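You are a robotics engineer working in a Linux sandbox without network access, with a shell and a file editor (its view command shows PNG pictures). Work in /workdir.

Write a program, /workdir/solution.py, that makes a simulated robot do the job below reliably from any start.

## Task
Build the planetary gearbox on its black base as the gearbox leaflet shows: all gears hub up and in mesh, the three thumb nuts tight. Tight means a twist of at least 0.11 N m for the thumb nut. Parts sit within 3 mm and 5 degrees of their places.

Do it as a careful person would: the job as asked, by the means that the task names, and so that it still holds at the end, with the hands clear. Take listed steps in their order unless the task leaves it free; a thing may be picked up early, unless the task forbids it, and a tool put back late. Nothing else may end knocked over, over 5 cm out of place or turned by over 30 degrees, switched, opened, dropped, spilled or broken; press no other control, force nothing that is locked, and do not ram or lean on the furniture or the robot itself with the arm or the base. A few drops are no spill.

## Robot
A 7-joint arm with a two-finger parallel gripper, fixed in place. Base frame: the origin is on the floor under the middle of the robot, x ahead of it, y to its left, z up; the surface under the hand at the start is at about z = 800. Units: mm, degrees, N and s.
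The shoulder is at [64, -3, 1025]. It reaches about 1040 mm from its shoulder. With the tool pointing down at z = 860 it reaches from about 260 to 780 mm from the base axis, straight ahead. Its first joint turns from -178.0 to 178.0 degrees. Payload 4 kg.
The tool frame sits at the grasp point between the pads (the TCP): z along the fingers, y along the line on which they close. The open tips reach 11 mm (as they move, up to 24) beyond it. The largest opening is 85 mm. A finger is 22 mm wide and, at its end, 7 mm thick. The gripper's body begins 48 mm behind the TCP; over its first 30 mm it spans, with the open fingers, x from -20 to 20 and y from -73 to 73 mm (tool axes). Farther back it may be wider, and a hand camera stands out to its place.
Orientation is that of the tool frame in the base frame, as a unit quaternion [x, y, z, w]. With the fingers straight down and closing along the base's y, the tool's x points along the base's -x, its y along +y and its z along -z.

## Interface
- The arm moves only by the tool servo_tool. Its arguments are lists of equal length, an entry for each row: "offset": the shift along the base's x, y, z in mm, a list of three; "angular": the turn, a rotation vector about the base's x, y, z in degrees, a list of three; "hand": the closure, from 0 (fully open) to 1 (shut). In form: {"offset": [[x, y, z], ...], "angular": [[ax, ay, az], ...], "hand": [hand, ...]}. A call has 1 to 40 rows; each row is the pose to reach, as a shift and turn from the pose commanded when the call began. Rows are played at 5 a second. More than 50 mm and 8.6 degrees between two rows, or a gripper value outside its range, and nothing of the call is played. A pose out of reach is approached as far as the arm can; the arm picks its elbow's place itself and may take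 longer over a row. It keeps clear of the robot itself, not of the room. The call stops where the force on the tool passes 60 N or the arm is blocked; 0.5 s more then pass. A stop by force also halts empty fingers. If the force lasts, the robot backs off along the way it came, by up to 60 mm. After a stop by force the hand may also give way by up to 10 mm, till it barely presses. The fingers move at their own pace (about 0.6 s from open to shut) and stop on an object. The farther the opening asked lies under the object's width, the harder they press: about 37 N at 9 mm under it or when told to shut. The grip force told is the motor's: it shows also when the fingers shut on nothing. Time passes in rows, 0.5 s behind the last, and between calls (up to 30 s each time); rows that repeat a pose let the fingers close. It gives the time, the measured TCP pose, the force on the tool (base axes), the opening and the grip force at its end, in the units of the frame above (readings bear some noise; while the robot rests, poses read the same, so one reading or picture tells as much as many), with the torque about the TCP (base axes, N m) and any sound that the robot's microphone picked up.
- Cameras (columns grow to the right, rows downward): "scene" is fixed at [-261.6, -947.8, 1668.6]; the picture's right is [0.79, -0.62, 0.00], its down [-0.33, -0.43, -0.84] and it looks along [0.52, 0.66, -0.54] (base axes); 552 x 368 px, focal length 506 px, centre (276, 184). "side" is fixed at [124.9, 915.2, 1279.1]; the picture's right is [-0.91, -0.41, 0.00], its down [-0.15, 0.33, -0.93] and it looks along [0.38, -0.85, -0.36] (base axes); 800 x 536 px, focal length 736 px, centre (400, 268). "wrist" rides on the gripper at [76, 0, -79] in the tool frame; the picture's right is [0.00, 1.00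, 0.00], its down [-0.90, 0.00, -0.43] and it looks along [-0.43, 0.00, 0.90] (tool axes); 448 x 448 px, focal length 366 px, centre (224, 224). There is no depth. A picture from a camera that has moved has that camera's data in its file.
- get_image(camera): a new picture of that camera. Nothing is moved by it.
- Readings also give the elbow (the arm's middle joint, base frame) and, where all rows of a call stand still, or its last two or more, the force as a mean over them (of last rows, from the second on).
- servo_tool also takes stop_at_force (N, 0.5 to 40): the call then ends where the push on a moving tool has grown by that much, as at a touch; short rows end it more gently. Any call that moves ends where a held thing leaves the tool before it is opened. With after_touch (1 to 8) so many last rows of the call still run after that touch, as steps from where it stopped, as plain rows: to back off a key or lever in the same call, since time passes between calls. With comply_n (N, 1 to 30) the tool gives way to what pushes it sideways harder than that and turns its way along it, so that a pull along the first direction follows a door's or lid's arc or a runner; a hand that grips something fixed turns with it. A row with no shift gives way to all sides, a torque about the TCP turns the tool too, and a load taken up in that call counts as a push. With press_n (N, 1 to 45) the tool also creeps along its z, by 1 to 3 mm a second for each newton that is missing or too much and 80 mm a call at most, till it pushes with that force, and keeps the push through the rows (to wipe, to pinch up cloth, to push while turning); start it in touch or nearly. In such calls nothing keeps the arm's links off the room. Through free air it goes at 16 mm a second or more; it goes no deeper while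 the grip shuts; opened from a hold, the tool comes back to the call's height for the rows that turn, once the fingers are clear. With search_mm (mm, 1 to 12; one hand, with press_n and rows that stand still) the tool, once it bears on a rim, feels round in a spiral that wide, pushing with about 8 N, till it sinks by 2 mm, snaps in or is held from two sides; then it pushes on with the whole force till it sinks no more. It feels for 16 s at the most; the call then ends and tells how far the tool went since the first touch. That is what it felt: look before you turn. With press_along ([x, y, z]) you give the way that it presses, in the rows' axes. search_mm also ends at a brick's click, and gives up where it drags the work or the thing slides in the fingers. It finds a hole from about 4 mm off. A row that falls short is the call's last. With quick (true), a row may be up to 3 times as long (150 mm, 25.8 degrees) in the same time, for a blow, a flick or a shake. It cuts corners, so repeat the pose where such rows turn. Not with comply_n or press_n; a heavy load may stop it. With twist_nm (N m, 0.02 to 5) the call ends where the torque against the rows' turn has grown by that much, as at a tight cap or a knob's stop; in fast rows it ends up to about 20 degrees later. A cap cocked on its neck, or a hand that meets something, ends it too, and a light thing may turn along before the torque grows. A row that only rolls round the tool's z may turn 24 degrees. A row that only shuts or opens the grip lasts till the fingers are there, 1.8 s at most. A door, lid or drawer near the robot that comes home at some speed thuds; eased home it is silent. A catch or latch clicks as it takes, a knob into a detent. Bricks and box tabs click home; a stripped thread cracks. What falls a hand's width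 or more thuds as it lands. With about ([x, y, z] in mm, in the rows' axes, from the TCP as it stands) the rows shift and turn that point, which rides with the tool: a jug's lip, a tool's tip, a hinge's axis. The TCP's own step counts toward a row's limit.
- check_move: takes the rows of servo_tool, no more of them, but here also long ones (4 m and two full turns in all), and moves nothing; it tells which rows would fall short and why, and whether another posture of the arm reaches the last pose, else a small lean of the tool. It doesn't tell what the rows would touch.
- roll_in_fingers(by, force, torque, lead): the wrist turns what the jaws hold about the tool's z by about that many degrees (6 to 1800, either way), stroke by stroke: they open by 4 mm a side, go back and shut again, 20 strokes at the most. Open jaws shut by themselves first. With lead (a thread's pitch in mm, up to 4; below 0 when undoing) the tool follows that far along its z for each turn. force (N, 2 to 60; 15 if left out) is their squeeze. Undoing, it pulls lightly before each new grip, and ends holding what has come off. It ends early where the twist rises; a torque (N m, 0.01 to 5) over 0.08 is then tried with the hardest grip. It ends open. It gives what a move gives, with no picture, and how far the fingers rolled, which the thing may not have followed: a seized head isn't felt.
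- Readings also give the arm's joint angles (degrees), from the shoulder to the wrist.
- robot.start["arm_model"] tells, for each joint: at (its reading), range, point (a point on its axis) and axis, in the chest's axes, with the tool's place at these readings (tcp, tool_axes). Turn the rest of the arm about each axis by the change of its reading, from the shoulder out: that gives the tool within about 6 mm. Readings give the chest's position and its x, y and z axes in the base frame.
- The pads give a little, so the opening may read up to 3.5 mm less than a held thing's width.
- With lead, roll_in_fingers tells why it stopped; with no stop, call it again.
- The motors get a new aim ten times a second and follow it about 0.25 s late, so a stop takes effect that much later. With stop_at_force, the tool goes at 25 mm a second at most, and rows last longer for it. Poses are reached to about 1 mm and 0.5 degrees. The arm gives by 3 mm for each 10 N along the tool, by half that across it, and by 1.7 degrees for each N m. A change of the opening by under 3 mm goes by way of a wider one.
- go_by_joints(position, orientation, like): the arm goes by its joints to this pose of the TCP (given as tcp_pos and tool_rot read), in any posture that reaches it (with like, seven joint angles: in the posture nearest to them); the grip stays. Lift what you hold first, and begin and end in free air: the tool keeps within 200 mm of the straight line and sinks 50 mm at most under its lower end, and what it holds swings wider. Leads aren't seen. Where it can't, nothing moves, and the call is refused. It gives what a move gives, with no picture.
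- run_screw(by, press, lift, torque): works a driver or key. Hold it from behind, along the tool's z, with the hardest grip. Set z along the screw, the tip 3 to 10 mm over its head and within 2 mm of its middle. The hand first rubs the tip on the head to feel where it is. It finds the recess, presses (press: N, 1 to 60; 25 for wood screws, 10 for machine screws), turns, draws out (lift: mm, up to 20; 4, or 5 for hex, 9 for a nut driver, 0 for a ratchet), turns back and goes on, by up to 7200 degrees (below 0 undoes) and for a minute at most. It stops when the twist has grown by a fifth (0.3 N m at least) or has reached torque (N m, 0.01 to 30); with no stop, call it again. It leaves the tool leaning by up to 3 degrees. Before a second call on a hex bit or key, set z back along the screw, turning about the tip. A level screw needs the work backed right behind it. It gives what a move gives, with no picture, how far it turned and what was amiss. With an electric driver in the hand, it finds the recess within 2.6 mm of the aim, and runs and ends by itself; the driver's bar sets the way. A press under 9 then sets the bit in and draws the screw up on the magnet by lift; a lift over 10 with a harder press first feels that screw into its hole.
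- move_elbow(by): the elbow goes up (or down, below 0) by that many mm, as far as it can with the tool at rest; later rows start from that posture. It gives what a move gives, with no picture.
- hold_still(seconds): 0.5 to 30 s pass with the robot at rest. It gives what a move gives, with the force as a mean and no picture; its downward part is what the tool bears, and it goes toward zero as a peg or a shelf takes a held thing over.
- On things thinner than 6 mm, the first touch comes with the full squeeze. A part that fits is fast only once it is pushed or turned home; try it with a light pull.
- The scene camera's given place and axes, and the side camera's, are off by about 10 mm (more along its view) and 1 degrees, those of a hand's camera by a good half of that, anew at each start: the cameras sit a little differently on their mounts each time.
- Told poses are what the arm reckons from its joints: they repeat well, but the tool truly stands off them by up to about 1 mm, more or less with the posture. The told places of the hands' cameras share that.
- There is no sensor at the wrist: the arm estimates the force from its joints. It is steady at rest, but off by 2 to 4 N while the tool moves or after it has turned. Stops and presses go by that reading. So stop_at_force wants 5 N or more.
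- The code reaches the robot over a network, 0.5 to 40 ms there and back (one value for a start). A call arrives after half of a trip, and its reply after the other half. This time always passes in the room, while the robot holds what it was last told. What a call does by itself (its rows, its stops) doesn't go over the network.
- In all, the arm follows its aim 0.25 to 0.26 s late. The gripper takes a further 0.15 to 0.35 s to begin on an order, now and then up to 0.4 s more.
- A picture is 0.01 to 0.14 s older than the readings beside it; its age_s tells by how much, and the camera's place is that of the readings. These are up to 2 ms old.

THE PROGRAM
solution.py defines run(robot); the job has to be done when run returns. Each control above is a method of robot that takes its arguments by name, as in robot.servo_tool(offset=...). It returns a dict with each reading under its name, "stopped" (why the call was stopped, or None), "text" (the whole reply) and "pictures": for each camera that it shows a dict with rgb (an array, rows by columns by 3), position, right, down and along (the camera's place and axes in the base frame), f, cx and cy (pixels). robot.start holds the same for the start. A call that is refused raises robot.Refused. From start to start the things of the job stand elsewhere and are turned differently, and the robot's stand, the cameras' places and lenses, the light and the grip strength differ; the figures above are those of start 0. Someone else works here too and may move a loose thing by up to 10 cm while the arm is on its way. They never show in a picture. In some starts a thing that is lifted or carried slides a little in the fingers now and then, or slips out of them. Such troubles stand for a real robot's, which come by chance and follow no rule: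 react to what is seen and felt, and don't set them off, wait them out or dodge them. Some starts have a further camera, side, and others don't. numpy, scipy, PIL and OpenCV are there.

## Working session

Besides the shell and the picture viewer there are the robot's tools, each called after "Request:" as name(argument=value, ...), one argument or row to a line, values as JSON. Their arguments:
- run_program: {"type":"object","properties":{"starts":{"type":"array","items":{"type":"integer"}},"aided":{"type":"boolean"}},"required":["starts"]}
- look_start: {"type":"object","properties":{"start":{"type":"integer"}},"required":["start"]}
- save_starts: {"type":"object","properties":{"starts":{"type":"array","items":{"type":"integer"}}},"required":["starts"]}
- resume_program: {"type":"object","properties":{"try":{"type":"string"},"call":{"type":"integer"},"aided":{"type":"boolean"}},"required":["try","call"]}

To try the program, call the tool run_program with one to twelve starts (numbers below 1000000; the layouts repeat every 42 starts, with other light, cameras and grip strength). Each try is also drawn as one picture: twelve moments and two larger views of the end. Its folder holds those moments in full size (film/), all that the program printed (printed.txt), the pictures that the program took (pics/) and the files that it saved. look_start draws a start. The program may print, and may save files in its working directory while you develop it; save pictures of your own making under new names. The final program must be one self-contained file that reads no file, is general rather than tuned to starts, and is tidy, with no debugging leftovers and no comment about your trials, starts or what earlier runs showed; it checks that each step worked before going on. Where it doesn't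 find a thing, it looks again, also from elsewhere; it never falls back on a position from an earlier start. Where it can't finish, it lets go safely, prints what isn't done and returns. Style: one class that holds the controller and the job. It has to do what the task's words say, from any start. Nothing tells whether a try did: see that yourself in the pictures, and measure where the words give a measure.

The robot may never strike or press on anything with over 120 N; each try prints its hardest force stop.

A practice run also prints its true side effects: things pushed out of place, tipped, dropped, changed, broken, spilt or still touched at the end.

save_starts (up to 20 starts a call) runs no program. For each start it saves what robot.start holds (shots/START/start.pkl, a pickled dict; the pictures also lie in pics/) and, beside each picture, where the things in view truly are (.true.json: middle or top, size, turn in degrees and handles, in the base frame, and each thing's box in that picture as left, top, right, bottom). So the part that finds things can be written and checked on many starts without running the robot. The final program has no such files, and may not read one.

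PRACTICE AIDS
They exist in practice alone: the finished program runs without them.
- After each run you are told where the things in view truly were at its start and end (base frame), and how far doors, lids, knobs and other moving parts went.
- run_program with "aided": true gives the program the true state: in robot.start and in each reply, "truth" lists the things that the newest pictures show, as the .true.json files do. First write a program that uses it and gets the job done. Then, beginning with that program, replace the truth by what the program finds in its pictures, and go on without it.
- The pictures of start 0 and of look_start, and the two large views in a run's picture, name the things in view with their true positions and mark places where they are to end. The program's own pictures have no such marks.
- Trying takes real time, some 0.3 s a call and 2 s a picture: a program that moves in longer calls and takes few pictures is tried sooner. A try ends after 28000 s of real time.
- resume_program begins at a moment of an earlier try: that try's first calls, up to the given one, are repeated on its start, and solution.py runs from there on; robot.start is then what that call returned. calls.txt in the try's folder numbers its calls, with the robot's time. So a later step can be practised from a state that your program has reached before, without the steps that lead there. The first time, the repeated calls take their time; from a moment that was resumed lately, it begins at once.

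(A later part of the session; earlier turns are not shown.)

```bash
cd /workdir/dev; cat p1_geom.py p2_pics.py
```

```text
"""Builds the planetary gearbox: pins, sun gear, planet gears, ring gear, bridge, thumb nuts.

The wrist camera is calibrated on the base's three brass bushes. Parts are then found by
matching the edges of simple solid models to its pictures. Lengths are in mm and angles in
degrees; a pose is a 4 x 4 matrix. A part's own frame has its origin in the middle of its
underside and z up its axis. The base's frame has its origin at the foot of the motor shaft
and x towards the rear post.
"""
import itertools
from types import SimpleNamespace

import cv2
import numpy as np
from scipy import ndimage
from scipy.optimize import least_squares
from scipy.spatial.transform import Rotation

X, Y, Z = np.eye(3)

PLATE_HEIGHT = 65.3          # top of the black plate over the bench
PLATE_BACK, PLATE_FRONT, PLATE_SIDE, PLATE_THICKNESS = 66.3, -51.7, 64.0, 12.0
BUSH_ANGLES, BUSH_CIRCLE = (60.0, -60.0, 180.0), 24.0
POST_ANGLES, POST_CIRCLE = (0.0, 120.0, -120.0), 55.0
SHOULDER, STUD_TOP, SHAFT_TOP = 40.8, 54.7, 17.7     # heights over the plate
BOARD, RACK = 8.0, 18.0      # heights of the boards and of the pin rack over the bench
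LEAFLET_WIDTH, LEAFLET_LENGTH, LEAFLET_LEAN = 420.0, 297.0, 60.0
BENCH_GUESS = 800.0
PIN_DEPTH = 9.6
TOOTH_HEIGHT, ARM_THICKNESS = 12.0, 5.8
NUT_PITCH = 1.0
NUT_TWIST = 0.2              # N m; tight is 0.11 or more
SURE, LIKELY = 0.85, 0.5     # scores of a match to a picture
WIDE_OPEN = 85.2
WRIST = -309.5 * Z           # where the last three joints meet, in the tool frame
LOOKOUT = np.array([420.0, 0.0, 1140.0])     # a place for the hand, well above everything


# ---------------------------------------------------------------- poses

def unit(v):
    return v / np.maximum(np.linalg.norm(v, axis=-1, keepdims=True), 1e-9)


def wrap(angle, period=360.0):
    return (angle + period / 2) % period - period / 2


def bearing(v):
    return float(np.degrees(np.arctan2(v[1], v[0])))


def towards(angle):
    """Level unit vector(s) with the given bearing(s)."""
    a = np.radians(angle)
    return np.stack([np.cos(a), np.sin(a), np.zeros_like(a)], axis=-1)


def angle_between(a, b):
    return float(np.degrees(np.arctan2(np.linalg.norm(np.cross(a, b)), np.dot(a, b))))


def shift(v):
    pose = np.eye(4)
    pose[:3, 3] = v
    return pose


def turn(rotation_vector):
    pose = np.eye(4)
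    pose[:3, :3] = cv2.Rodrigues(np.radians(np.asarray(rotation_vector, float)))[0]
    return pose


def turn_vector(pose):
    return Rotation.from_matrix(pose[:3, :3]).as_rotvec(degrees=True)


def swing(a, b):
    """The shortest turn that takes direction a to direction b."""
    axis = np.cross(a, b)
    if np.linalg.norm(axis) < 1e-6:
        axis = np.cross(a, X if abs(a[0]) < 0.9 else Y)
    return turn(unit(axis) * angle_between(a, b))


def inverse(pose):
    return np.linalg.inv(pose)


def apply(pose, points):
    return np.asarray(points, float) @ pose[:3, :3].T + pose[:3, 3]


def origin(pose):
    return pose[:3, 3].copy()


def axis_of(pose):
    return pose[:3, 2].copy()


def tilt_of(pose):
    return angle_between(axis_of(pose), Z)


def spin_of(pose):
    """Bearing of the x axis once the z axis has been swung plumb."""
    plumb = Z if pose[2, 2] > 0 else -Z
    return bearing((swing(axis_of(pose), plumb) @ pose)[:3, 0])


def placed(pose, local_point, at):
    """The pose, shifted so that one of its own points lies at the given place."""
    return shift(at - apply(pose, local_point)) @ pose


def blend(a, b, t):
    pose = turn(t * turn_vector(b @ inverse(a))) @ a
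    pose[:3, 3] = (1 - t) * origin(a) + t * origin(b)
    return pose


def row_count(a, b, speed):
    """How many servo rows the step between two poses needs, as a fraction."""
    return max(np.linalg.norm(origin(b) - origin(a)) * 5 / speed, np.linalg.norm(turn_vector(b @ inverse(a))) / 7.2)


def paced(poses, speed):
    """Evenly spaced servo rows along a chain of poses."""
    run = np.cumsum([0] + [row_count(a, b, speed) + 1e-6 for a, b in zip(poses, poses[1:])])
    places = np.interp(np.linspace(0, run[-1], int(run[-1]) + 2)[1:-1], run, np.arange(len(poses)))
    return [blend(poses[int(k)], poses[int(k) + 1], k % 1) for k in places] + [poses[-1]]


def plumb(pose, pivot):
    """The pose, swung upright about one of its own points."""
    return placed(swing(axis_of(pose), Z) @ pose, pivot, apply(pose, pivot))


def tool_attitude(pointing, camera_side):
    """Tool with its fingers along `pointing` and its camera towards that bearing."""
    return swing(-Z, pointing) @ turn(Z * camera_side) @ turn(X * 180)


# ---------------------------------------------------------------- the gripper's shape

def finger_reach(opening):
    """How far the fingertips reach beyond the TCP; they swing on 57.5 mm links."""
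    return float(np.sqrt(57.5 ** 2 - (opening / 2 - 5.7) ** 2)) - 33.0


def finger_blocks(opening):
    """Each finger as stacked blocks, each block as eight corners in the tool frame."""
    tip, pad = finger_reach(opening), opening / 2
    levels = [(tip, 11, pad, pad + 7.2), (tip - 18, 11, pad, pad + 12), (tip - 37, 13.5, pad, pad + 19),
              (tip - 47, 14, pad, pad + 32), (tip - 58, 19.5, min(pad + 1, 30), pad + 35),
              (-66, 19.5, 8, 62 + 0.25 * pad)]
    return [np.array([(sx * half, side * y, z) for z, half, *ys in pair for sx in (-1, 1) for y in ys])
            for side in (-1, 1) for pair in zip(levels, levels[1:])]


def finger_points(opening):
    weights = np.array([[u * v * w for u in (a, 1 - a) for v in (b, 1 - b) for w in (c, 1 - c)]
                        for a in np.linspace(0, 1, 5) for b in np.linspace(0, 1, 6) for c in np.linspace(0, 1, 4)])
    return np.concatenate([weights @ block for block in finger_blocks(opening)])


def block_points(*spans):
    return np.array(list(itertools.product(*(np.linspace(a, b, int((b - a) / 14) + 2) for a, b in spans))))


BODY_POINTS = np.concatenate(
    [radius * towards(np.arange(0, 360, 20.0)) + z * Z
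     for radius, levels in ((39, range(-85, -150, -15)), (48, range(-150, -330, -20))) for z in levels]
    + [block_points((-20, 20), (-66, 66), (-85, -66)), block_points((-30, 30), (-30, 30), (-64, -63)),
       block_points((40, 112), (-26, 26), (-125, -68)), block_points((40, 80), (-48, 48), (-205, -165))])


# ---------------------------------------------------------------- pictures

def project(view, points, camera=None):
    camera = view.camera if camera is None else camera
    local = (np.asarray(points, float) - camera[:3, 3]) @ camera[:3, :3]
    return local[..., :2] / np.maximum(local[..., 2:], 1.0) * view.f + view.centre


def on_level(view, pixels, height):
    """Where the rays through these pixels meet a level plane."""
    flat = (np.asarray(pixels, float) - view.centre) / view.f
    rays = np.concatenate([flat, np.ones_like(flat[..., :1])], -1) @ view.camera[:3, :3].T
    return origin(view.camera) + rays * (height - view.camera[2, 3]) / np.minimum(rays[..., 2:], -1e-3)


def sample(image, pixels, method=cv2.INTER_LINEAR):
    """Values of an image at a two-dimensional array of pixel positions; zero outside."""
    return cv2.remap(image.astype(np.float32), np.clip(pixels, -99, 9999).astype(np.float32), None, method)


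def unhidden(view, points):
    """Which points lie inside the picture and are not behind a finger."""
    pixel = np.rint(project(view, points)).astype(int)
    rows, columns = view.clear.shape
    u, v = np.clip(pixel[..., 0], 3, columns - 4), np.clip(pixel[..., 1], 3, rows - 4)
    local = apply(inverse(view.tool), points)
    between = (np.abs(local[..., 1]) < view.opening / 2 - 0.3) & (local[..., 2] < finger_reach(view.opening))
    return (u == pixel[..., 0]) & (v == pixel[..., 1]) & (view.clear[v, u] | between)


def brassiness(image):
    red, green, blue = np.moveaxis(image.astype(np.float32), -1, 0)
    return (np.minimum(red, 1.4 * green) - blue - np.maximum(red - 1.8 * green, 0)) / (red + blue + 20)


def bush_points(base):
    return apply(base, BUSH_CIRCLE * towards(np.array(BUSH_ANGLES)))


def spot_base(view, height):
    """Rough pose of the base, but for thirds of a turn: three brass spots on a black field."""
    light = view.image.mean(axis=2)
    yellow = view.image[..., :2].mean(axis=2) - view.image[..., 2]
    dark = 0.42 * np.percentile(light, 90)
    on_black = cv2.medianBlur(light.astype(np.uint8), 41) < dark
    spots = (brassiness(view.image) > 0.22) & (yellow > 0.25 * dark) & on_black & view.clear
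    _, _, boxes, _ = cv2.connectedComponentsWithStats(cv2.dilate(spots.astype(np.uint8), np.ones((3, 3))))
    boxes = np.array([box for box in boxes[1:] if 6 <= min(box[2:4]) and max(box[2:4]) <= 45]).reshape(-1, 5)
    boxes = boxes[np.argsort(-boxes[:, 4])[:25]]
    points = on_level(view, boxes[:, :2] + (boxes[:, 2:4] - 1) / 2, height)
    best, best_error = None, 0.12
    for triple in itertools.combinations(points, 3):
        corners = np.array(triple)
        sides = np.linalg.norm(corners - np.roll(corners, 1, axis=0), axis=1) / (BUSH_CIRCLE * np.sqrt(3))
        if abs(sides.mean() - 1) > 0.15 or np.ptp(sides) > best_error:
            continue
        middle = corners.mean(axis=0)
        around = middle + towards(np.arange(0, 360, 10.0))[:, None] * np.array([[35], [40], [45]])
        if np.mean(sample(light, project(view, around)) < dark) > 0.65:
            spin = np.angle(sum(np.exp(3j * np.radians(bearing(middle - c))) for c in corners), deg=True) / 3
            best, best_error = shift(middle) @ turn(Z * spin), np.ptp(sides)
    return best


def bush_pixel(view, guess):
    """Exact pixel of the middle of a bush near the guessed point, or None."""
    spokes, radii = towards(np.arange(0, 360, 7.5)), np.arange(2.0, 8.1, 0.1)
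    yellow = view.image[..., :2].mean(axis=2) - 0.6 * view.image[..., 2]
    terms = np.c_[spokes[:, :2], np.ones(len(spokes))]
    middle = np.array(guess, float)
    for _ in range(4):
        if not unhidden(view, middle + 7 * spokes).all():
            return None
        profile = sample(yellow, project(view, middle + spokes[:, None] * radii[:, None]))
        floor = 0.65 * profile.min(axis=1, keepdims=True) + 0.35 * profile.max(axis=1, keepdims=True)
        weight = np.maximum(profile - floor, 1e-6)
        radius = weight @ radii / weight.sum(axis=1)
        circle = least_squares(lambda q, r=radius: terms @ q - r, [0, 0, 5], loss="cauchy", f_scale=0.15)
        middle[:2] += circle.x[:2]
    good = np.percentile(np.abs(circle.fun), 70) < 0.2 and abs(circle.x[2] - 5) < 0.7
    return project(view, middle) if good else None


def plate_lightness(views, base):
    """Mean brightness just inside the plate's corners: low only for the true heading."""
    corners = apply(base, [[(x, y, 0) for x in (PLATE_FRONT + inset, PLATE_BACK - inset)
                            for y in (inset - PLATE_SIDE, PLATE_SIDE - inset)] for inset in (2.5, 4, 6)])
    return np.concatenate([sample(v.image, project(v, corners))[unhidden(v, corners)] for v in views]).mean()
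```

```bash
cd /workdir/dev; cat p5_arm.py p6_parts.py
```

```text
class GearboxBuilder:
    """The arm's controller and the job."""

    def __init__(self, robot):
        self.robot = robot
        self.reading = robot.start
        self.arm = robot.start["arm_model"]
        self.chest = shift(robot.start["chest position"])
        self.chest[:3, :3] = np.array(robot.start["chest axes"]).T
        self.shoulder = apply(self.chest, self.arm["point"][0][:2] + self.arm["point"][1][2:])
        self.closure = 0.0
        self.aim, self.aim_known = self.tool, False
        self.mount = inverse(self.tool) @ self.told_camera(robot.start["pictures"]["wrist"])
        self.mount_error = np.eye(4)
        self.base = None
        self.bench = BENCH_GUESS
        self.ground = None
        self.bench_top = None
        self.floors = None
        self.maps = {}
        self.mistaken = []
        self.loose = []
        self.fitted = []
        self.held = None
        self.lost_one = False
        self.setbacks = 0
        self.chance = np.random.default_rng(0)

    # ------------------------------------------------------------ the arm

    @property
    def tool(self):
        pose = shift(self.reading["tcp_pos"])
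        pose[:3, :3] = Rotation.from_quat(self.reading["tool_rot"]).as_matrix()
        return pose

    @property
    def opening(self):
        return self.reading["gripper_width"]

    def azimuth(self, point):
        return bearing(point - self.shoulder)

    def roll_of(self, pose):
        """Turn of the hand from its middle position, in which the camera is on the far side."""
        return wrap(spin_of(pose) - self.azimuth(apply(pose, WRIST)))

    def attitude(self, point, roll=0.0, lean=0.0):
        """Tool attitude over a point, with the fingers leaning away from the robot."""
        out = self.azimuth(point)
        return tool_attitude(towards(out) * np.sin(np.radians(lean)) - Z * np.cos(np.radians(lean)), out + roll)

    def forward(self, joints):
        """Tool pose at these joint angles, with a point on each joint's axis and its direction."""
        chain, points, axes = self.chest, [], []
        for angle, rest, point, axis in zip(joints, self.arm["at"], self.arm["point"], self.arm["axis"]):
            point, axis = np.array(point), np.array(axis)
            points.append(apply(chain, point))
            axes.append(chain[:3, :3] @ axis)
            chain = chain @ placed(turn(axis * (angle - rest)), point, point)
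        tool = shift(self.arm["tcp"])
        tool[:3, :3] = np.array(self.arm["tool_axes"]).T
        return chain @ tool, np.array(points), np.array(axes)

    def posture(self, pose):
        """Joint angles that reach the pose with the elbow up and room to spare, or None."""
        wrist = apply(pose, WRIST)
        joints = np.array([self.azimuth(wrist), 35, 0, 80, 0, 65, self.roll_of(pose)])
        moving = [0, 1, 3, 4, 5, 6]
        low, high = np.array(self.arm["range"]).T
        for _ in range(25):
            now, points, axes = self.forward(joints)
            error = np.r_[(origin(pose) - origin(now)) / 300, np.radians(turn_vector(pose @ inverse(now)))]
            if np.linalg.norm(error) < 1e-3:
                inside = (joints > low + [5, 5, 5, 12, 5, 4, 10]) & (joints < high - [5, 5, 5, 2, 5, 4, 10])
                return joints if inside.all() and joints[5] > 15 else None
            jacobian = np.c_[np.cross(axes, origin(now) - points) / 300, axes][moving].T
            step = np.degrees(np.linalg.solve(jacobian.T @ jacobian + 1e-4 * np.eye(6), jacobian.T @ error))
            joints[moving] += step * min(1.0, 25 / np.abs(step).max())
        return None

    def command(self, control, aim=None, **arguments):
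        """Calls a control and keeps track of the commanded pose; says whether it ran to its end."""
        self.reading = control(**arguments)
        done = not self.reading["stopped"] and "out of reach" not in self.reading["text"]
        if done and aim is not None:
            self.aim = aim
        else:
            self.aim, self.aim_known = self.tool, False
        return done

    def play(self, poses, **options):
        """One servo call through these tool poses; says whether it ran to its end."""
        start, known = self.aim, self.aim_known
        done = self.command(self.robot.servo_tool, None if "press_n" in options else poses[-1],
                            offset=[(origin(p) - origin(start)).tolist() for p in poses],
                            angular=[turn_vector(p @ inverse(start)).tolist() for p in poses],
                            hand=[self.closure] * len(poses), **options)
        if "on the row's line" in self.reading["text"]:
            self.aim = min(paced([start] + poses, 1), key=lambda pose: row_count(pose, self.tool, 50))
            self.aim_known = known
        return done

    def follow(self, rows, **options):
        """Plays any number of rows and comes to rest; says whether they ran to their end."""
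        rows = list(rows) + [rows[-1]]
        while rows:
            back = inverse(self.aim)
            count = next((k for k, row in enumerate(rows)
                          if k == 40 or np.linalg.norm(turn_vector(row @ back)) > 165), len(rows))
            if not self.play(rows[:count], **options):
                return False
            rows = rows[count:]
        return True

    def glide(self, pose, speed=150.0, **options):
        return self.follow(paced([self.aim, pose], speed), **options)

    def go_by_joints(self, pose):
        self.aim_known = self.command(self.robot.go_by_joints, pose, position=origin(pose).tolist(),
                                      orientation=Rotation.from_matrix(pose[:3, :3]).as_quat().tolist(),
                                      like=self.posture(pose).tolist())

    def restore_posture(self):
        """Brings the elbow back up, as it drifts sideways while the hand rolls."""
        joints = self.posture(self.aim)
        if joints is None:
            return
        pose = self.aim
        if np.linalg.norm(self.forward(joints)[1][3] - self.reading["elbow"]) > 45:
            self.command(self.robot.move_elbow, by=400)
        if not self.aim_known or np.abs(joints - self.reading["joint angles"]).max() > 25:
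            self.go_by_joints(pose)

    def set_opening(self, opening):
        closure = float(np.clip(1 - opening / WIDE_OPEN, 0, 1))
        if closure != self.closure:
            self.closure = closure
            self.play([self.aim] * 3)

    def heights_with(self, parts):
        heights = self.ground.copy()
        for part in parts:
            points = apply(part.pose, part.shape.skin)
            np.maximum.at(heights, map_cells(self.base, points), points[:, 2] + 0.6)
        return heights

    def chart_obstacles(self, without=None):
        """Height maps of all that stands on the bench, widened by several margins."""
        heights = self.heights_with([part for part in self.loose + self.fitted if part is not without])
        self.maps = {margin: grown(heights, margin) for margin in (1, 2, 4, 6, 12)}

    def headroom(self, points, margin):
        return float((points[:, 2] - self.maps[margin][map_cells(self.base, points)]).min())

    def clearance(self, pose, fingers, roomy=False):
        """Least height of the hand over whatever is under it or close beside it."""
        return min(self.headroom(apply(pose, fingers), 6 if roomy else 2),
                   self.headroom(apply(pose, BODY_POINTS), 12 if roomy else 6) - (10 if roomy else 4))

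    def open_in_the_clear(self, opening):
        """Moves the empty fingers, after rising if they would brush something."""
        if self.maps:
            swept = np.concatenate([finger_points(o) for o in np.linspace(self.opening, opening, 6)])
            lift = 6 - self.headroom(apply(self.aim, swept), 6)
            if lift > 0:
                self.glide(self.within_reach(shift(lift * Z) @ self.aim), speed=80)
        self.set_opening(opening)

    def within_reach(self, pose):
        """The pose, shifted level just enough for the elbow to be neither straight nor folded."""
        span = apply(pose, WRIST) - self.shoulder
        level = np.linalg.norm(span[:2])
        nearest, farthest = np.sqrt(np.maximum(np.square([252, 730]) - span[2] ** 2, 0))
        return shift(towards(bearing(span)) * (np.clip(level, nearest, farthest) - level)) @ pose

    def cheapest(self, choices):
        """Of (cost, tool pose) pairs, the cheapest pose within reach."""
        ranked = sorted(choices, key=lambda choice: choice[0] + self.whim())
        return next((pose for _, pose in ranked if self.posture(pose) is not None), None)

    def whim(self):
        """A random cost, so that what has just failed is tried in another way."""
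        return self.chance.uniform(0, 5 * self.setbacks)

    def travel(self, goal):
        """Goes to a pose over all obstacles, rolling the hand the way that its joint allows."""
        start = self.aim
        first, last = self.roll_of(start), self.roll_of(goal)

        def on_way(t):
            point = (1 - t) * origin(start) + t * origin(goal)
            pointing = unit((1 - t) * axis_of(start) + t * axis_of(goal))
            side = self.azimuth(point + WRIST[2] * pointing) + (1 - t) * first + t * last
            return shift(point) @ tool_attitude(pointing, side)

        way = [on_way(t) for t in np.linspace(0, 1, int(5 * row_count(start, goal, 200) + abs(last - first) / 3) + 2)]
        lifts = np.zeros(len(way))
        if self.maps:
            points = np.r_[finger_points(self.opening), BODY_POINTS]
            if self.held:
                points = np.r_[points, apply(self.held.grip, self.held.shape.skin[::5])]
            needs = ndimage.maximum_filter1d([max(0.0, 12 - self.headroom(apply(p, points), 12)) for p in way], 5)
            lifts = np.minimum(np.maximum.accumulate(needs), np.maximum.accumulate(needs[::-1])[::-1])
            slope = np.abs(np.subtract.outer(np.arange(len(way)), np.arange(len(way)))) * 4.0
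            lifts = (lifts - slope).max(axis=1)
        over = [self.within_reach(shift(lift * Z) @ pose) for lift, pose in zip(lifts, way)]
        speed = 150 if self.held else 200
        done = self.follow(paced([start, over[0]], speed / 2) + paced(over, speed) + paced([over[-1], goal], speed / 2))
        if not done:
            self.glide(self.within_reach(shift(25 * Z) @ self.aim), speed=60)
        self.restore_posture()
        return done

    # ------------------------------------------------------------ the camera

    @staticmethod
    def told_camera(picture):
        pose = shift(picture["position"])
        axes = np.array([picture["right"], picture["down"], picture["along"]]).T
        pose[:3, :3] = Rotation.from_matrix(axes).as_matrix()
        return pose

    def look(self):
        picture = self.robot.get_image(camera="wrist")["pictures"]["wrist"]
        told = self.told_camera(picture)
        view = SimpleNamespace(
            image=np.asarray(picture["rgb"], np.uint8), told=told, camera=told @ self.mount_error,
            f=picture["f"], centre=np.array([picture["cx"], picture["cy"]]) - 0.5,
            tool=self.tool, opening=self.opening)
        fingers = np.zeros(view.image.shape[:2], np.uint8)
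        for block in finger_blocks(view.opening):
            corners = np.rint(project(view, apply(view.tool, block))).astype(np.int32)
            cv2.fillConvexPoly(fingers, cv2.convexHull(corners), 1)
        view.clear = cv2.dilate(fingers, np.ones((5, 5))) == 0
        view.field = edge_field(view.image)
        return view

    def aimed(self, point, distance, roll=0.0, lean=25.0):
        """Tool pose that has the camera look at a point, leaning further if reach needs it."""
        for extra in (0, 5, 10, 15, 20, 25, -10, -20, -30):
            pose = placed(self.attitude(point, roll, lean + extra), apply(self.mount, distance * Z), point)
            if self.posture(pose) is not None:
                return pose
        return None

    def look_at(self, point, distance, roll=0.0, lean=25.0):
        pose = self.aimed(point, distance, roll, lean)
        if pose is None:
            return None
        self.travel(pose)
        return self.look()

    # ------------------------------------------------------------ the base

    def find_base(self):
        height = BENCH_GUESS + PLATE_HEIGHT
        self.go_by_joints(shift(LOOKOUT) @ self.attitude(LOOKOUT))
        for reach, azimuth in itertools.product((520, 400, 640), (0, 35, -35, 65, -65)):
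            point = self.shoulder * [1, 1, 0] + reach * towards(azimuth) + height * Z
            view = self.look_at(point, 430, lean=35)
            rough = view and spot_base(view, height)
            if rough is not None and self.calibrate(rough):
                return
        raise RuntimeError("the gearbox base was not found")

    def calibrate(self, rough):
        """Solves for the camera's mounting error and the base's pose from views of the bushes."""
        views, sightings = [], []

        def poses(q):
            return rough @ shift(q[:3]) @ turn(Z * q[3]), shift(q[4:7]) @ turn(q[7:])

        def misfit(q):
            base, error = poses(q)
            bushes = bush_points(base)
            pixels = [project(view, bushes[k], view.told @ error) - pixel for view, k, pixel in sightings]
            return np.r_[np.ravel(pixels), 0.3 * q / [99, 99, 5, 99, 5, 5, 10, 1, 1, 1]]

        q, residue = np.zeros(10), np.inf
        for distance, roll, lean in ((300, 0, 25), (200, 0, 25), (210, -75, 0), (210, -150, 0), (220, -140, 22),
                                     (210, 0, 0), (210, 75, 0), (220, 140, 22), (210, 150, 0), (330, 70, 15)):
            base, self.mount_error = poses(q)
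            view = self.look_at(origin(base), distance, roll, lean)
            if view is None:
                continue
            spotted = spot_base(view, base[2, 3])
            if spotted is None and not views:
                return False
            if spotted is not None:
                base = shift(origin(spotted)) @ turn(Z * (spin_of(base) + wrap(spin_of(spotted) - spin_of(base), 120)))
            pixels = [bush_pixel(view, guess) for guess in bush_points(base)]
            sightings += [(view, k, pixel) for k, pixel in enumerate(pixels) if pixel is not None]
            views.append(view)
            solution = least_squares(misfit, q, loss="soft_l1", f_scale=0.5)
            q, residue = solution.x, np.median(np.abs(solution.fun))
        if len(sightings) < 15 or residue > 0.8:
            self.mount_error = np.eye(4)
            return False
        base, self.mount_error = poses(q)
        self.mount = self.mount @ self.mount_error
        self.base = min((base @ turn(Z * third) for third in (0, 120, 240)),
                        key=lambda pose: plate_lightness(views, pose))
        self.bench = self.base[2, 3] - PLATE_HEIGHT
        return True


    def follow_base(self):
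        """The base is not bolted down: looks whether it has shifted, and notes where to."""
        self.open_in_the_clear(WIDE_OPEN)
        overhead = self.look_at(origin(self.base), 400)
        plate, offsets = self.base @ shift(-PLATE_THICKNESS * Z), level_grid(120, 1.5)
        trials = [(match_scores(PLATE, pose, [overhead], offsets, 200), pose)
                  for pose in (plate @ turn(Z * spin) for spin in range(-40, 41, 2))]
        scores, plate = max(trials, key=lambda trial: trial[0].max())
        plate = shift(offsets[scores.argmax()]) @ plate
        views = [self.look_at(origin(plate), 300, roll, 15) for roll in (-70, 70)]
        plate, score = refine(PLATE, plate, [overhead, *filter(None, views)], slack=(9, 9, 0.01, 0.01, 0.01, 9))
        moved = plate @ shift(PLATE_THICKNESS * Z) @ inverse(self.base)
        if score > LIKELY and np.abs(bush_points(moved @ self.base) - bush_points(self.base)).max() > 1.2:
            self.base = moved @ self.base
            for part in self.fitted:
                part.pose = moved @ part.pose
            self.survey()

    # ------------------------------------------------------------ finding the loose parts

    def fitted_of(self, shape):
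        return [part for part in self.fitted if part.shape is shape]

    def best_views(self, views, point, radius):
        rim = point + radius * towards(np.arange(0, 360, 45.0))
        shares = [(in_sight(view, self.base, rim).mean(), view) for view in views]
        costs = [(np.linalg.norm(origin(view.camera) - point) / share ** 2, view)
                 for share, view in shares if share > 0.6]
        return [view for _, view in sorted(costs, key=lambda pair: pair[0])[:4]]

    def recognise(self, shape, point, views, reach=8):
        """The best match for a part of this shape near the point, however it lies."""
        part = SimpleNamespace(shape=shape, pose=shift(point - shape.middle), score=0.0)
        views = self.best_views(views, point, shape.radius + 4)
        if len(views) < 2:
            return part
        around = map_cells(self.base, point + level_grid(shape.radius + 4, 2))
        floors, counts = np.unique(self.floors[around], return_counts=True)
        for rests in (shape.rests[:1], shape.rests[1:2], shape.rests[2:]):
            if rests and (part.score < SURE or shape is NUT):
                pose, score = best_pose(shape, views, point, floors[np.argsort(-counts)[:3]], reach, rests)
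                middle = apply(pose, shape.middle)
                if score > part.score and middle[2] > self.floors[map_cells(self.base, middle + level_grid(3, 3))].min():
                    part.pose, part.score = pose, score
        return part

    def survey(self, stagger=0):
        """Pictures the bench all round the base and lists the parts that are still loose."""
        self.open_in_the_clear(WIDE_OPEN)
        rows = ((-125, range(-400, 401, 160)), (0, range(480, -481, -160)), (140, (-400, -250, -110, 0, 110, 250, 400)))
        views = [self.look_at(apply(self.base, [x + stagger / 2, y + stagger, -PLATE_HEIGHT]), 320)
                 for x, row in rows for y in row]
        views = [view for view in views if view]
        self.ground, self.bench_top = chart_bench(self.base, views) or (self.ground, self.bench_top)
        if self.ground is None:
            return
        self.floors = np.where(self.ground > self.bench + RACK + 1, np.float32(self.bench), self.ground)
        on_plate = ndimage.binary_erosion(PLATE_AREA, iterations=2) & self.lost_one
        self.floors[on_plate] = np.round(grown(self.heights_with(self.fitted), 4))[on_plate]
        self.loose = []
        for shape in (RING, BRIDGE, NUT, SUN, PLANET, PIN):
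            if len(self.fitted_of(shape)) < shape.count:
                self.list_parts(shape, views, self.bench_top | on_plate)
        self.chart_obstacles()

    def list_parts(self, shape, views, allowed):
        """Adds the best matches to the loose parts; for pins, which are faint, also doubtful ones."""
        matches = [self.recognise(shape, point, views)
                   for point in likely_places(self.base, views, shape, allowed, self.floors)
                   if not any(touches(part, point, 3) for part in self.loose)]
        wanted = shape.count - len(self.fitted_of(shape))
        for part in sorted(matches, key=lambda match: -match.score):
            known = self.loose + [other for other in self.mistaken if other.shape is shape]
            if (wanted and part.score > (0.45 if shape is PIN else 0.3)
                    and not any(touches(other, middle_of(part), 3) for other in known)):
                self.loose.append(part)
                wanted -= part.score > SURE or shape is not PIN

    def close_view(self, point, radius, others):
        """A picture of the point from as near as is safe, from another side than the other views."""
        points = np.r_[finger_points(self.opening), BODY_POINTS]
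        rim = point + radius * towards(np.arange(0, 360, 45.0)) - 5 * Z
        choices = []
        for roll, lean in itertools.product(range(-150, 151, 30), (-5, 10, 25, 45)):
            for distance in range(150 + int(radius), 300, 15):
                pose = placed(self.attitude(point, roll, lean), apply(self.mount, distance * Z), point)
                if self.headroom(apply(pose, points), 12) > 14:
                    eye = apply(pose, origin(self.mount))
                    apart = min([angle_between(eye - point, origin(view.camera) - point) for view in others] + [40])
                    cost = distance + 0.15 * abs(roll - self.roll_of(self.aim)) - 4 * apart
                    cost += 1.5 * abs(angle_between(eye - point, Z) - 28)
                    choices.append((cost + 300 * behind_plate(eye, self.base, rim).mean(), pose))
                    break
        pose = self.cheapest(choices)
        return self.look() if pose is not None and self.travel(pose) else None

    def inspect(self, part, shape):
        """Looks closely from several sides whether the part is there and of this shape, and how it lies."""
        self.open_in_the_clear(WIDE_OPEN)
        views = []
        for _ in range(3):
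            views += filter(None, [self.close_view(middle_of(part), shape.radius, views)])
            seen = self.recognise(shape, middle_of(part), views, reach=6)
            if seen.score > SURE:
                break
        if seen.score < 0.6:
            return False
        part.shape, part.pose, part.score = shape, seen.pose, seen.score
        self.level(part)
        return True

    def level(self, part):
        """A part that is nearly upright on a flat place is exactly so."""
        foot = origin(part.pose) + part.shape.radius * towards(np.arange(0, 360, 30.0))
        flat = np.ptp(self.floors[map_cells(self.base, foot)]) < 1
        if tilt_of(part.pose) < (8 if flat or part.shape.radius < 20 else 1):
            part.pose = plumb(part.pose, part.shape.height * 0.7 * Z)

    def locate(self, shape):
        """A loose part of this shape, freshly measured; looks over the whole bench again if need be."""
        for stagger in (0, 50, -50, 25, None):
            alike = [part for part in self.loose
                     if part.shape is shape or (part.shape.colour == shape.colour and part.score < SURE)]
            for part in sorted(alike, key=lambda p: (p.shape is not shape, self.whim() / 50 - p.score)):
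                if self.inspect(part, shape):
                    return part
                if part.shape is shape:
                    self.forget(part)
                    if part.score > SURE:
                        break
                    self.mistaken.append(part)
            if stagger is not None:
                self.mistaken = [] if stagger < 0 else self.mistaken
                self.survey(stagger)
        raise RuntimeError(f"no {shape.name} was found")

    def forget(self, part):
        self.loose = [other for other in self.loose if other is not part]
        self.chart_obstacles()
```

```bash
cd /workdir/dev; cat p7_handle.py p8_job.py
```

```text
    # ------------------------------------------------------------ taking and moving parts

    def grasps(self, part, bands, pitches):
        """The grasps that touch nothing else, best first."""
        found = []
        for band, gap in itertools.product(bands, (11, 6)):
            fingers = np.r_[finger_points(band[0] + gap), finger_points(band[0] - 2)]
            for hold, pitch, penalty in holds(part, band, pitches):
                pose = part.pose @ hold
                lean = 180 - tilt_of(pose)
                if lean < 63 and all(self.clearance(pose @ shift(-back * Z), fingers) > 0.6 for back in (0, 15, 30)):
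                    cost = penalty + 0.5 * abs(pitch) + lean ** 2 / 150 + 0.03 * abs(self.roll_of(pose)) + 11 - gap
                    cost += 12 * (self.clearance(pose, fingers, roomy=True) < 0.6) + 20 * abs(pose[2, 1])
                    found.append(SimpleNamespace(hold=hold, width=band[0], gap=gap, cost=cost + self.whim()))
        for grasp in sorted(found, key=lambda g: g.cost):
            if all(self.posture(shift(up * Z) @ part.pose @ grasp.hold) is not None for up in (0, 60)):
                yield grasp

    def free_spot(self, shape):
        """The flat place within easy reach that has the most room round it."""
        heights = self.maps[2]
        flat = (cv2.morphologyEx(heights, cv2.MORPH_GRADIENT, np.ones((3, 3))) < 0.5) & self.bench_top
        room = np.minimum(ndimage.distance_transform_edt(flat), shape.radius + 45)
        room += 0.3 * np.minimum(ndimage.distance_transform_edt(heights < self.bench + 40), 150)
        rows, columns = np.mgrid[:MAP_SIZE[0]:5, :MAP_SIZE[1]:5].reshape(2, -1)
        points = map_points(self.base, rows, columns, heights[rows, columns])
        beyond = np.maximum(np.abs(np.linalg.norm((points - self.column)[:, :2], axis=1) - 520) - 60, 0)
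        return points[np.argmax(room[rows, columns] - 0.3 * beyond
                                - 0.05 * np.linalg.norm(points - origin(self.base), axis=1))]

    def plan_move(self, part):
        """A grasp, and a pose in the open to set the part down in: upright if one turn can do it."""
        shape, spot = part.shape, self.free_spot(part.shape)
        grasps = list(itertools.islice(self.grasps(part, shape.bands, range(-170, 181, 10)), 150))
        for tilt, height in [rest for rest in shape.rests if rest[0] in (0, 90, 180)]:
            choices = []
            for grasp in grasps:
                fingers = finger_points(grasp.width + 8)
                for attitude in set_down_attitudes(grasp.hold, tilt):
                    pose = placed(attitude, shape.middle, spot + height * Z) @ grasp.hold
                    lean = 180 - tilt_of(pose)
                    drop = max(0.0, 1.2 - self.clearance(pose, fingers)) if lean < 63 else np.inf
                    if drop < 3:
                        cost = grasp.cost + lean ** 2 / 150 + 6 * drop + 0.03 * abs(self.roll_of(pose))
                        choices.append((cost, grasp, shift(drop * Z) @ pose))
            for _, grasp, pose in sorted(choices, key=lambda choice: choice[0]):
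                if all(self.posture(shift(up * Z) @ pose) is not None for up in (0, 60)):
                    return grasp, pose @ inverse(grasp.hold)
        return None, None

    def holding(self):
        return self.held is not None and self.reading["grip_force"] > 3 and self.opening > 4

    def pick(self, part, grasp):
        """Takes the part and lifts it; says whether it is in the hand as planned."""
        self.chart_obstacles()
        self.open_in_the_clear(grasp.width + grasp.gap)
        if not self.travel(part.pose @ grasp.hold @ shift(-48 * Z)):
            return False
        pose, score = refine(part.shape, part.pose, [self.look()], slack=(2, 2, 0.15, 0.2, 0.2, 2))
        if score < 0.3:
            return False
        part.pose = pose
        self.level(part)
        pose = part.pose @ grasp.hold
        self.glide(pose @ shift(-34 * Z))
        if self.glide(pose, speed=25, stop_at_force=10) or self.glide(pose, speed=15, stop_at_force=10):
            self.set_opening(0)
        if self.closure < 1 or not -4.5 < self.opening - grasp.width < 2:
            self.set_opening(grasp.width + grasp.gap)
            self.glide(pose @ shift(-48 * Z), speed=80)
            return False
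        self.held = SimpleNamespace(shape=part.shape, width=grasp.width, grip=centred(inverse(self.tool) @ part.pose))
        self.forget(part)
        self.check_grip()
        self.glide(shift(30 * Z) @ self.aim, speed=60)
        return self.holding()

    def check_grip(self):
        """Measures how the part lies in the fingers."""
        held, view = self.held, self.look()
        pose, held.score = refine(held.shape, view.tool @ held.grip, [view], slack=(2, 0.3, 0.05, 0.1, 0.5, 2),
                                  axes=view.tool[:3, :3])
        held.grip = inverse(view.tool) @ pose

    def carry(self, target):
        """Brings the held part to a pose in free air and checks on it; says whether it is still held."""
        for _ in range(2):
            if self.holding() and self.travel(target @ inverse(self.held.grip)) and self.holding():
                self.check_grip()
                return True
        return False

    def lower(self, target, speed=8):
        """Lowers the held part until it bears on something; gives its height over the target pose."""
        for _ in range(2):
            self.glide(shift(-(self.height_over(target) + 5) * Z) @ self.aim, speed, stop_at_force=9)
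            if self.height_over(target) < 1.2:
                break
        return self.height_over(target)

    def height_over(self, target):
        return (self.tool @ self.held.grip)[2, 3] - target[2, 3]

    def let_go(self, gap=4):
        """Opens the fingers a little and draws them back."""
        part = SimpleNamespace(shape=self.held.shape, pose=self.tool @ self.held.grip, score=2.0)
        self.set_opening(self.held.width + gap)
        self.held = None
        self.glide(self.aim @ shift(-48 * Z), speed=80)
        return part

    def set_down(self, target):
        """Puts the held part on the bench; says whether it got there."""
        if not self.carry(shift(20 * Z) @ target):
            return False
        self.glide(shift(6 * Z) @ target @ inverse(self.held.grip), speed=25, stop_at_force=10)
        self.lower(target, speed=6)
        self.loose.append(self.let_go(gap=10))
        self.chart_obstacles()
        return True

    def empty_hand(self):
        """Puts down a part that did not go in, or looks for one that has slipped out."""
        if self.holding():
            spot = self.free_spot(self.held.shape)
            self.set_down(shift(spot) @ turn(Z * spin_of(self.attitude(spot) @ self.held.grip)))
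        if self.holding():
            raise RuntimeError(f"the {self.held.shape.name} could not be put down")
        if self.held:
            self.held, self.lost_one = None, True
            self.survey()

    def fetch(self, shape, seats):
        """Gets a part into the hand, held so that it can be fitted; first sets it upright if need be."""
        while self.setbacks < 10:
            part = self.locate(shape)
            self.chart_obstacles(without=part)
            small, tilt = shape.radius < 20, tilt_of(part.pose)
            pitches = () if tilt > (1 if small else 20) else (0,) if small else (0, -7, 7, -14, 14)
            grasp = next((g for g in itertools.islice(self.grasps(part, shape.bands[:1], pitches), 40)
                          if self.choose_seat(seats, inverse(g.hold), g.width) is not None), None)
            if grasp is None:
                grasp, target = self.plan_move(part)
                if grasp and self.pick(part, grasp) and self.set_down(target):
                    self.setbacks += 0.2
                    continue
            elif self.pick(part, grasp):
                return
            self.setbacks += 1
            self.empty_hand()
        raise RuntimeError(f"the {shape.name} could not be taken and fitted")

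    def choose_seat(self, seats, grip, width):
        """Of a part's equally good final poses on the base, the one that suits the hand best."""
        fingers, choices = finger_points(width + 4), []
        for seat in seats:
            pose = self.base @ seat @ inverse(grip)
            roll = self.roll_of(pose)
            if abs(roll) < 145 and self.headroom(apply(pose, BODY_POINTS), 6) > 4:
                crowding = sum(self.headroom(apply(pose, fingers), margin) < -1.5 for margin in (1, 2, 4, 6))
                choices.append((15 * crowding + 0.05 * abs(roll) + 0.02 * abs(roll - self.roll_of(self.aim)), pose))
        pose = self.cheapest(choices)
        return None if pose is None else pose @ grip

    # ------------------------------------------------------------ fitting

    def insert(self, seat, entry, rocking):
        """Lowers the held part into its seat; where it catches, feels for the hole or rocks it into mesh."""
        if not self.carry(shift((entry + 14) * Z) @ seat):
            return False
        self.glide(shift((entry + 4) * Z) @ seat @ inverse(self.held.grip), speed=25, stop_at_force=10)
        for attempt in range(5):
            left = self.lower(seat)
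            if left < 2.5 or attempt == 4 or not self.holding():
                break
            if (left < min(entry - 3, TOOTH_HEIGHT + 4)) != (attempt == 2):
                self.play([self.aim @ turn(Z * rocking * np.sin(k * np.pi / 10)) for k in range(1, 21)], press_n=4)
            else:
                self.play([self.aim] * 3, press_n=8, search_mm=4)
        if self.holding() and abs(left) < 2.5:
            return True
        self.glide(shift((entry + 14 - left) * Z) @ self.aim, speed=20)
        return False

    def start_thread(self, seat):
        """Sets the held nut on its stud and turns it until a light pull no longer lifts it."""
        entry = STUD_TOP - SHOULDER - ARM_THICKNESS
        if not self.carry(shift((entry + 14) * Z) @ seat):
            return False
        seat = seat @ turn(Z * (100 - self.roll_of(self.aim)))
        for attempt in range(3):
            self.glide(shift((entry + 8) * Z) @ self.held_pose_at(seat), speed=40)
            self.travel(shift((entry + 14) * Z) @ seat @ inverse(self.held.grip))
            if self.lower(seat) > entry - 0.5 or attempt:
                self.play([self.aim] * 3, press_n=6, search_mm=3)
            pivot = apply(self.aim, origin(self.held.grip))
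            self.play([placed(turn(-Z * 8 * k), pivot, pivot) @ self.aim for k in range(1, 21)], press_n=4)
            self.glide(shift(5 * Z) @ self.aim, speed=5, stop_at_force=7)
            if not self.holding():
                break
            if self.height_over(seat) < entry:
                return True
        self.glide(shift(14 * Z) @ self.aim, speed=20)
        return False

    def held_pose_at(self, seat):
        return placed(self.aim, origin(self.held.grip), origin(seat))

    def roll_nut(self, by, torque):
        """Turns the nut between the fingers; gives how far, and whether the twist rose to the torque."""
        self.command(self.robot.roll_in_fingers, by=by, lead=np.sign(by) * NUT_PITCH, torque=torque)
        self.closure = 1.0 if self.holding() else 1 - self.opening / WIDE_OPEN
        return abs(self.reading.get("fingers rolled", 0)), "torque asked for" in (self.reading["stopped"] or "")

    def tighten(self, seat):
        """Runs the nut down its stud until the twist shows that it is tight on the bridge."""
        rolled = 0
        for torque in (NUT_TWIST,) * 4 + (0.8 * NUT_TWIST, 0.65 * NUT_TWIST):
            turned, tight = self.roll_nut(900, torque)
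            rolled += turned
            if tight and self.roll_nut(60, torque)[1]:
                return True
        return False

    def confirm(self, part, seat):
        """Looks whether the part now sits in its seat, and notes how the gears' teeth stand."""
        view = self.look()
        for _ in range(2):
            pose = shift(origin(seat)) @ turn(Z * spin_of(part.pose))
            part.pose, part.score = refine(part.shape, pose, [view], slack=(0.3, 0.3, 1, 0.1, 0.1, 5))
            if part.score > LIKELY and np.linalg.norm(origin(part.pose) - origin(seat)) < 2.5:
                part.pose = shift(origin(seat)) @ turn(Z * spin_of(part.pose))
                self.fitted.append(part)
                self.chart_obstacles()
                return True
            self.open_in_the_clear(WIDE_OPEN)
            view = self.look_at(origin(seat), 230, lean=0) or view
        return False

    def read_teeth(self):
        """Measures anew how the teeth of the fitted gears stand."""
        self.open_in_the_clear(WIDE_OPEN)
        views = [self.look_at(origin(self.base), 210)]
        for gear in self.fitted_of(SUN) + self.fitted_of(PLANET) if views[0] else ():
            fits = [refine(gear.shape, gear.pose @ turn(Z * spin), views, slack=(1, 1, 0.1, 0.1, 0.1, 5))
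                    for spin in range(0, 30, 5)]
            gear.pose = shift(origin(gear.pose)) @ turn(Z * spin_of(max(fits, key=lambda fit: fit[1])[0]))

    def tooth_phase(self, shape):
        spins = [spin_of(inverse(self.base) @ gear.pose) for gear in self.fitted_of(shape)]
        return np.angle(np.exp(12j * np.radians(spins)).sum(), deg=True) / 12

    def seat_spins(self, shape):
        """The turns about its axis, on the base, at which a part goes in."""
        if shape is PLANET:
            return 15 - self.tooth_phase(SUN) + np.arange(0, 360, 30)
        if shape is RING:
            return 5 + self.tooth_phase(PLANET) / 3 + np.arange(0, 360, 10)
        return POST_ANGLES if shape is BRIDGE else np.arange(0, 360, 6)

    def fit(self, shape, place, entry=0.0, rocking=0.0):
        """Fits one part at a place on the base, trying again until it is seen to be there."""
        self.setbacks = 0
        while True:
            if shape is PLANET or shape is RING:
                self.read_teeth()
            seats = [shift(place) @ turn(Z * spin) for spin in self.seat_spins(shape)]
            self.fetch(shape, seats)
            seat = self.choose_seat(seats, self.held.grip, self.held.width)
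            if seat is not None and (self.start_thread(seat) if shape is NUT else self.insert(seat, entry, rocking)):
                tight = shape is not NUT or self.tighten(seat)
                if self.confirm(self.let_go(), seat):
                    if not tight:
                        raise RuntimeError("a thumb nut does not get tight")
                    return
                self.lost_one = True
            caught = self.holding()
            self.setbacks += 1
            self.empty_hand()
            if caught:
                self.follow_base()

    # ------------------------------------------------------------ the job

    def build(self):
        self.find_base()
        bushes = BUSH_CIRCLE * towards(np.array(BUSH_ANGLES))
        for bush in bushes:
            self.fit(PIN, bush - PIN_DEPTH * Z, entry=PIN_DEPTH, rocking=10)
        self.loose = [part for part in self.loose if part.shape is not PIN]
        self.fit(SUN, 0 * Z, entry=SHAFT_TOP, rocking=10)
        for bush in bushes:
            self.fit(PLANET, bush, entry=PIN.height - PIN_DEPTH, rocking=14)
        self.fit(RING, 0 * Z, entry=STUD_TOP - 4, rocking=5)
        self.fit(BRIDGE, SHOULDER * Z, entry=RING.height - SHOULDER, rocking=3)
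        for hole in ARM_HOLES:
            self.fit(NUT, hole + (SHOULDER + ARM_THICKNESS) * Z)

    def withdraw(self):
        """Lowers anything still held until it rests, lets go, and lifts the hand clear."""
        if self.holding():
            self.lower(shift(self.bench * Z), speed=25)
            self.let_go()
        self.held = None
        self.travel(shift(LOOKOUT) @ self.attitude(LOOKOUT))

    def run(self):
        try:
            self.build()
            print("The gearbox is built and its three thumb nuts are tight.")
        except (RuntimeError, self.robot.Refused) as trouble:
            left = [f"{shape.count - len(self.fitted_of(shape))} x {shape.name}"
                    for shape in (PIN, SUN, PLANET, RING, BRIDGE, NUT) if len(self.fitted_of(shape)) < shape.count]
            print(f"Not finished: {trouble}. Still to fit: {', '.join(left) or 'nothing'}.")
        self.withdraw()


def run(robot):
    GearboxBuilder(robot).run()
```

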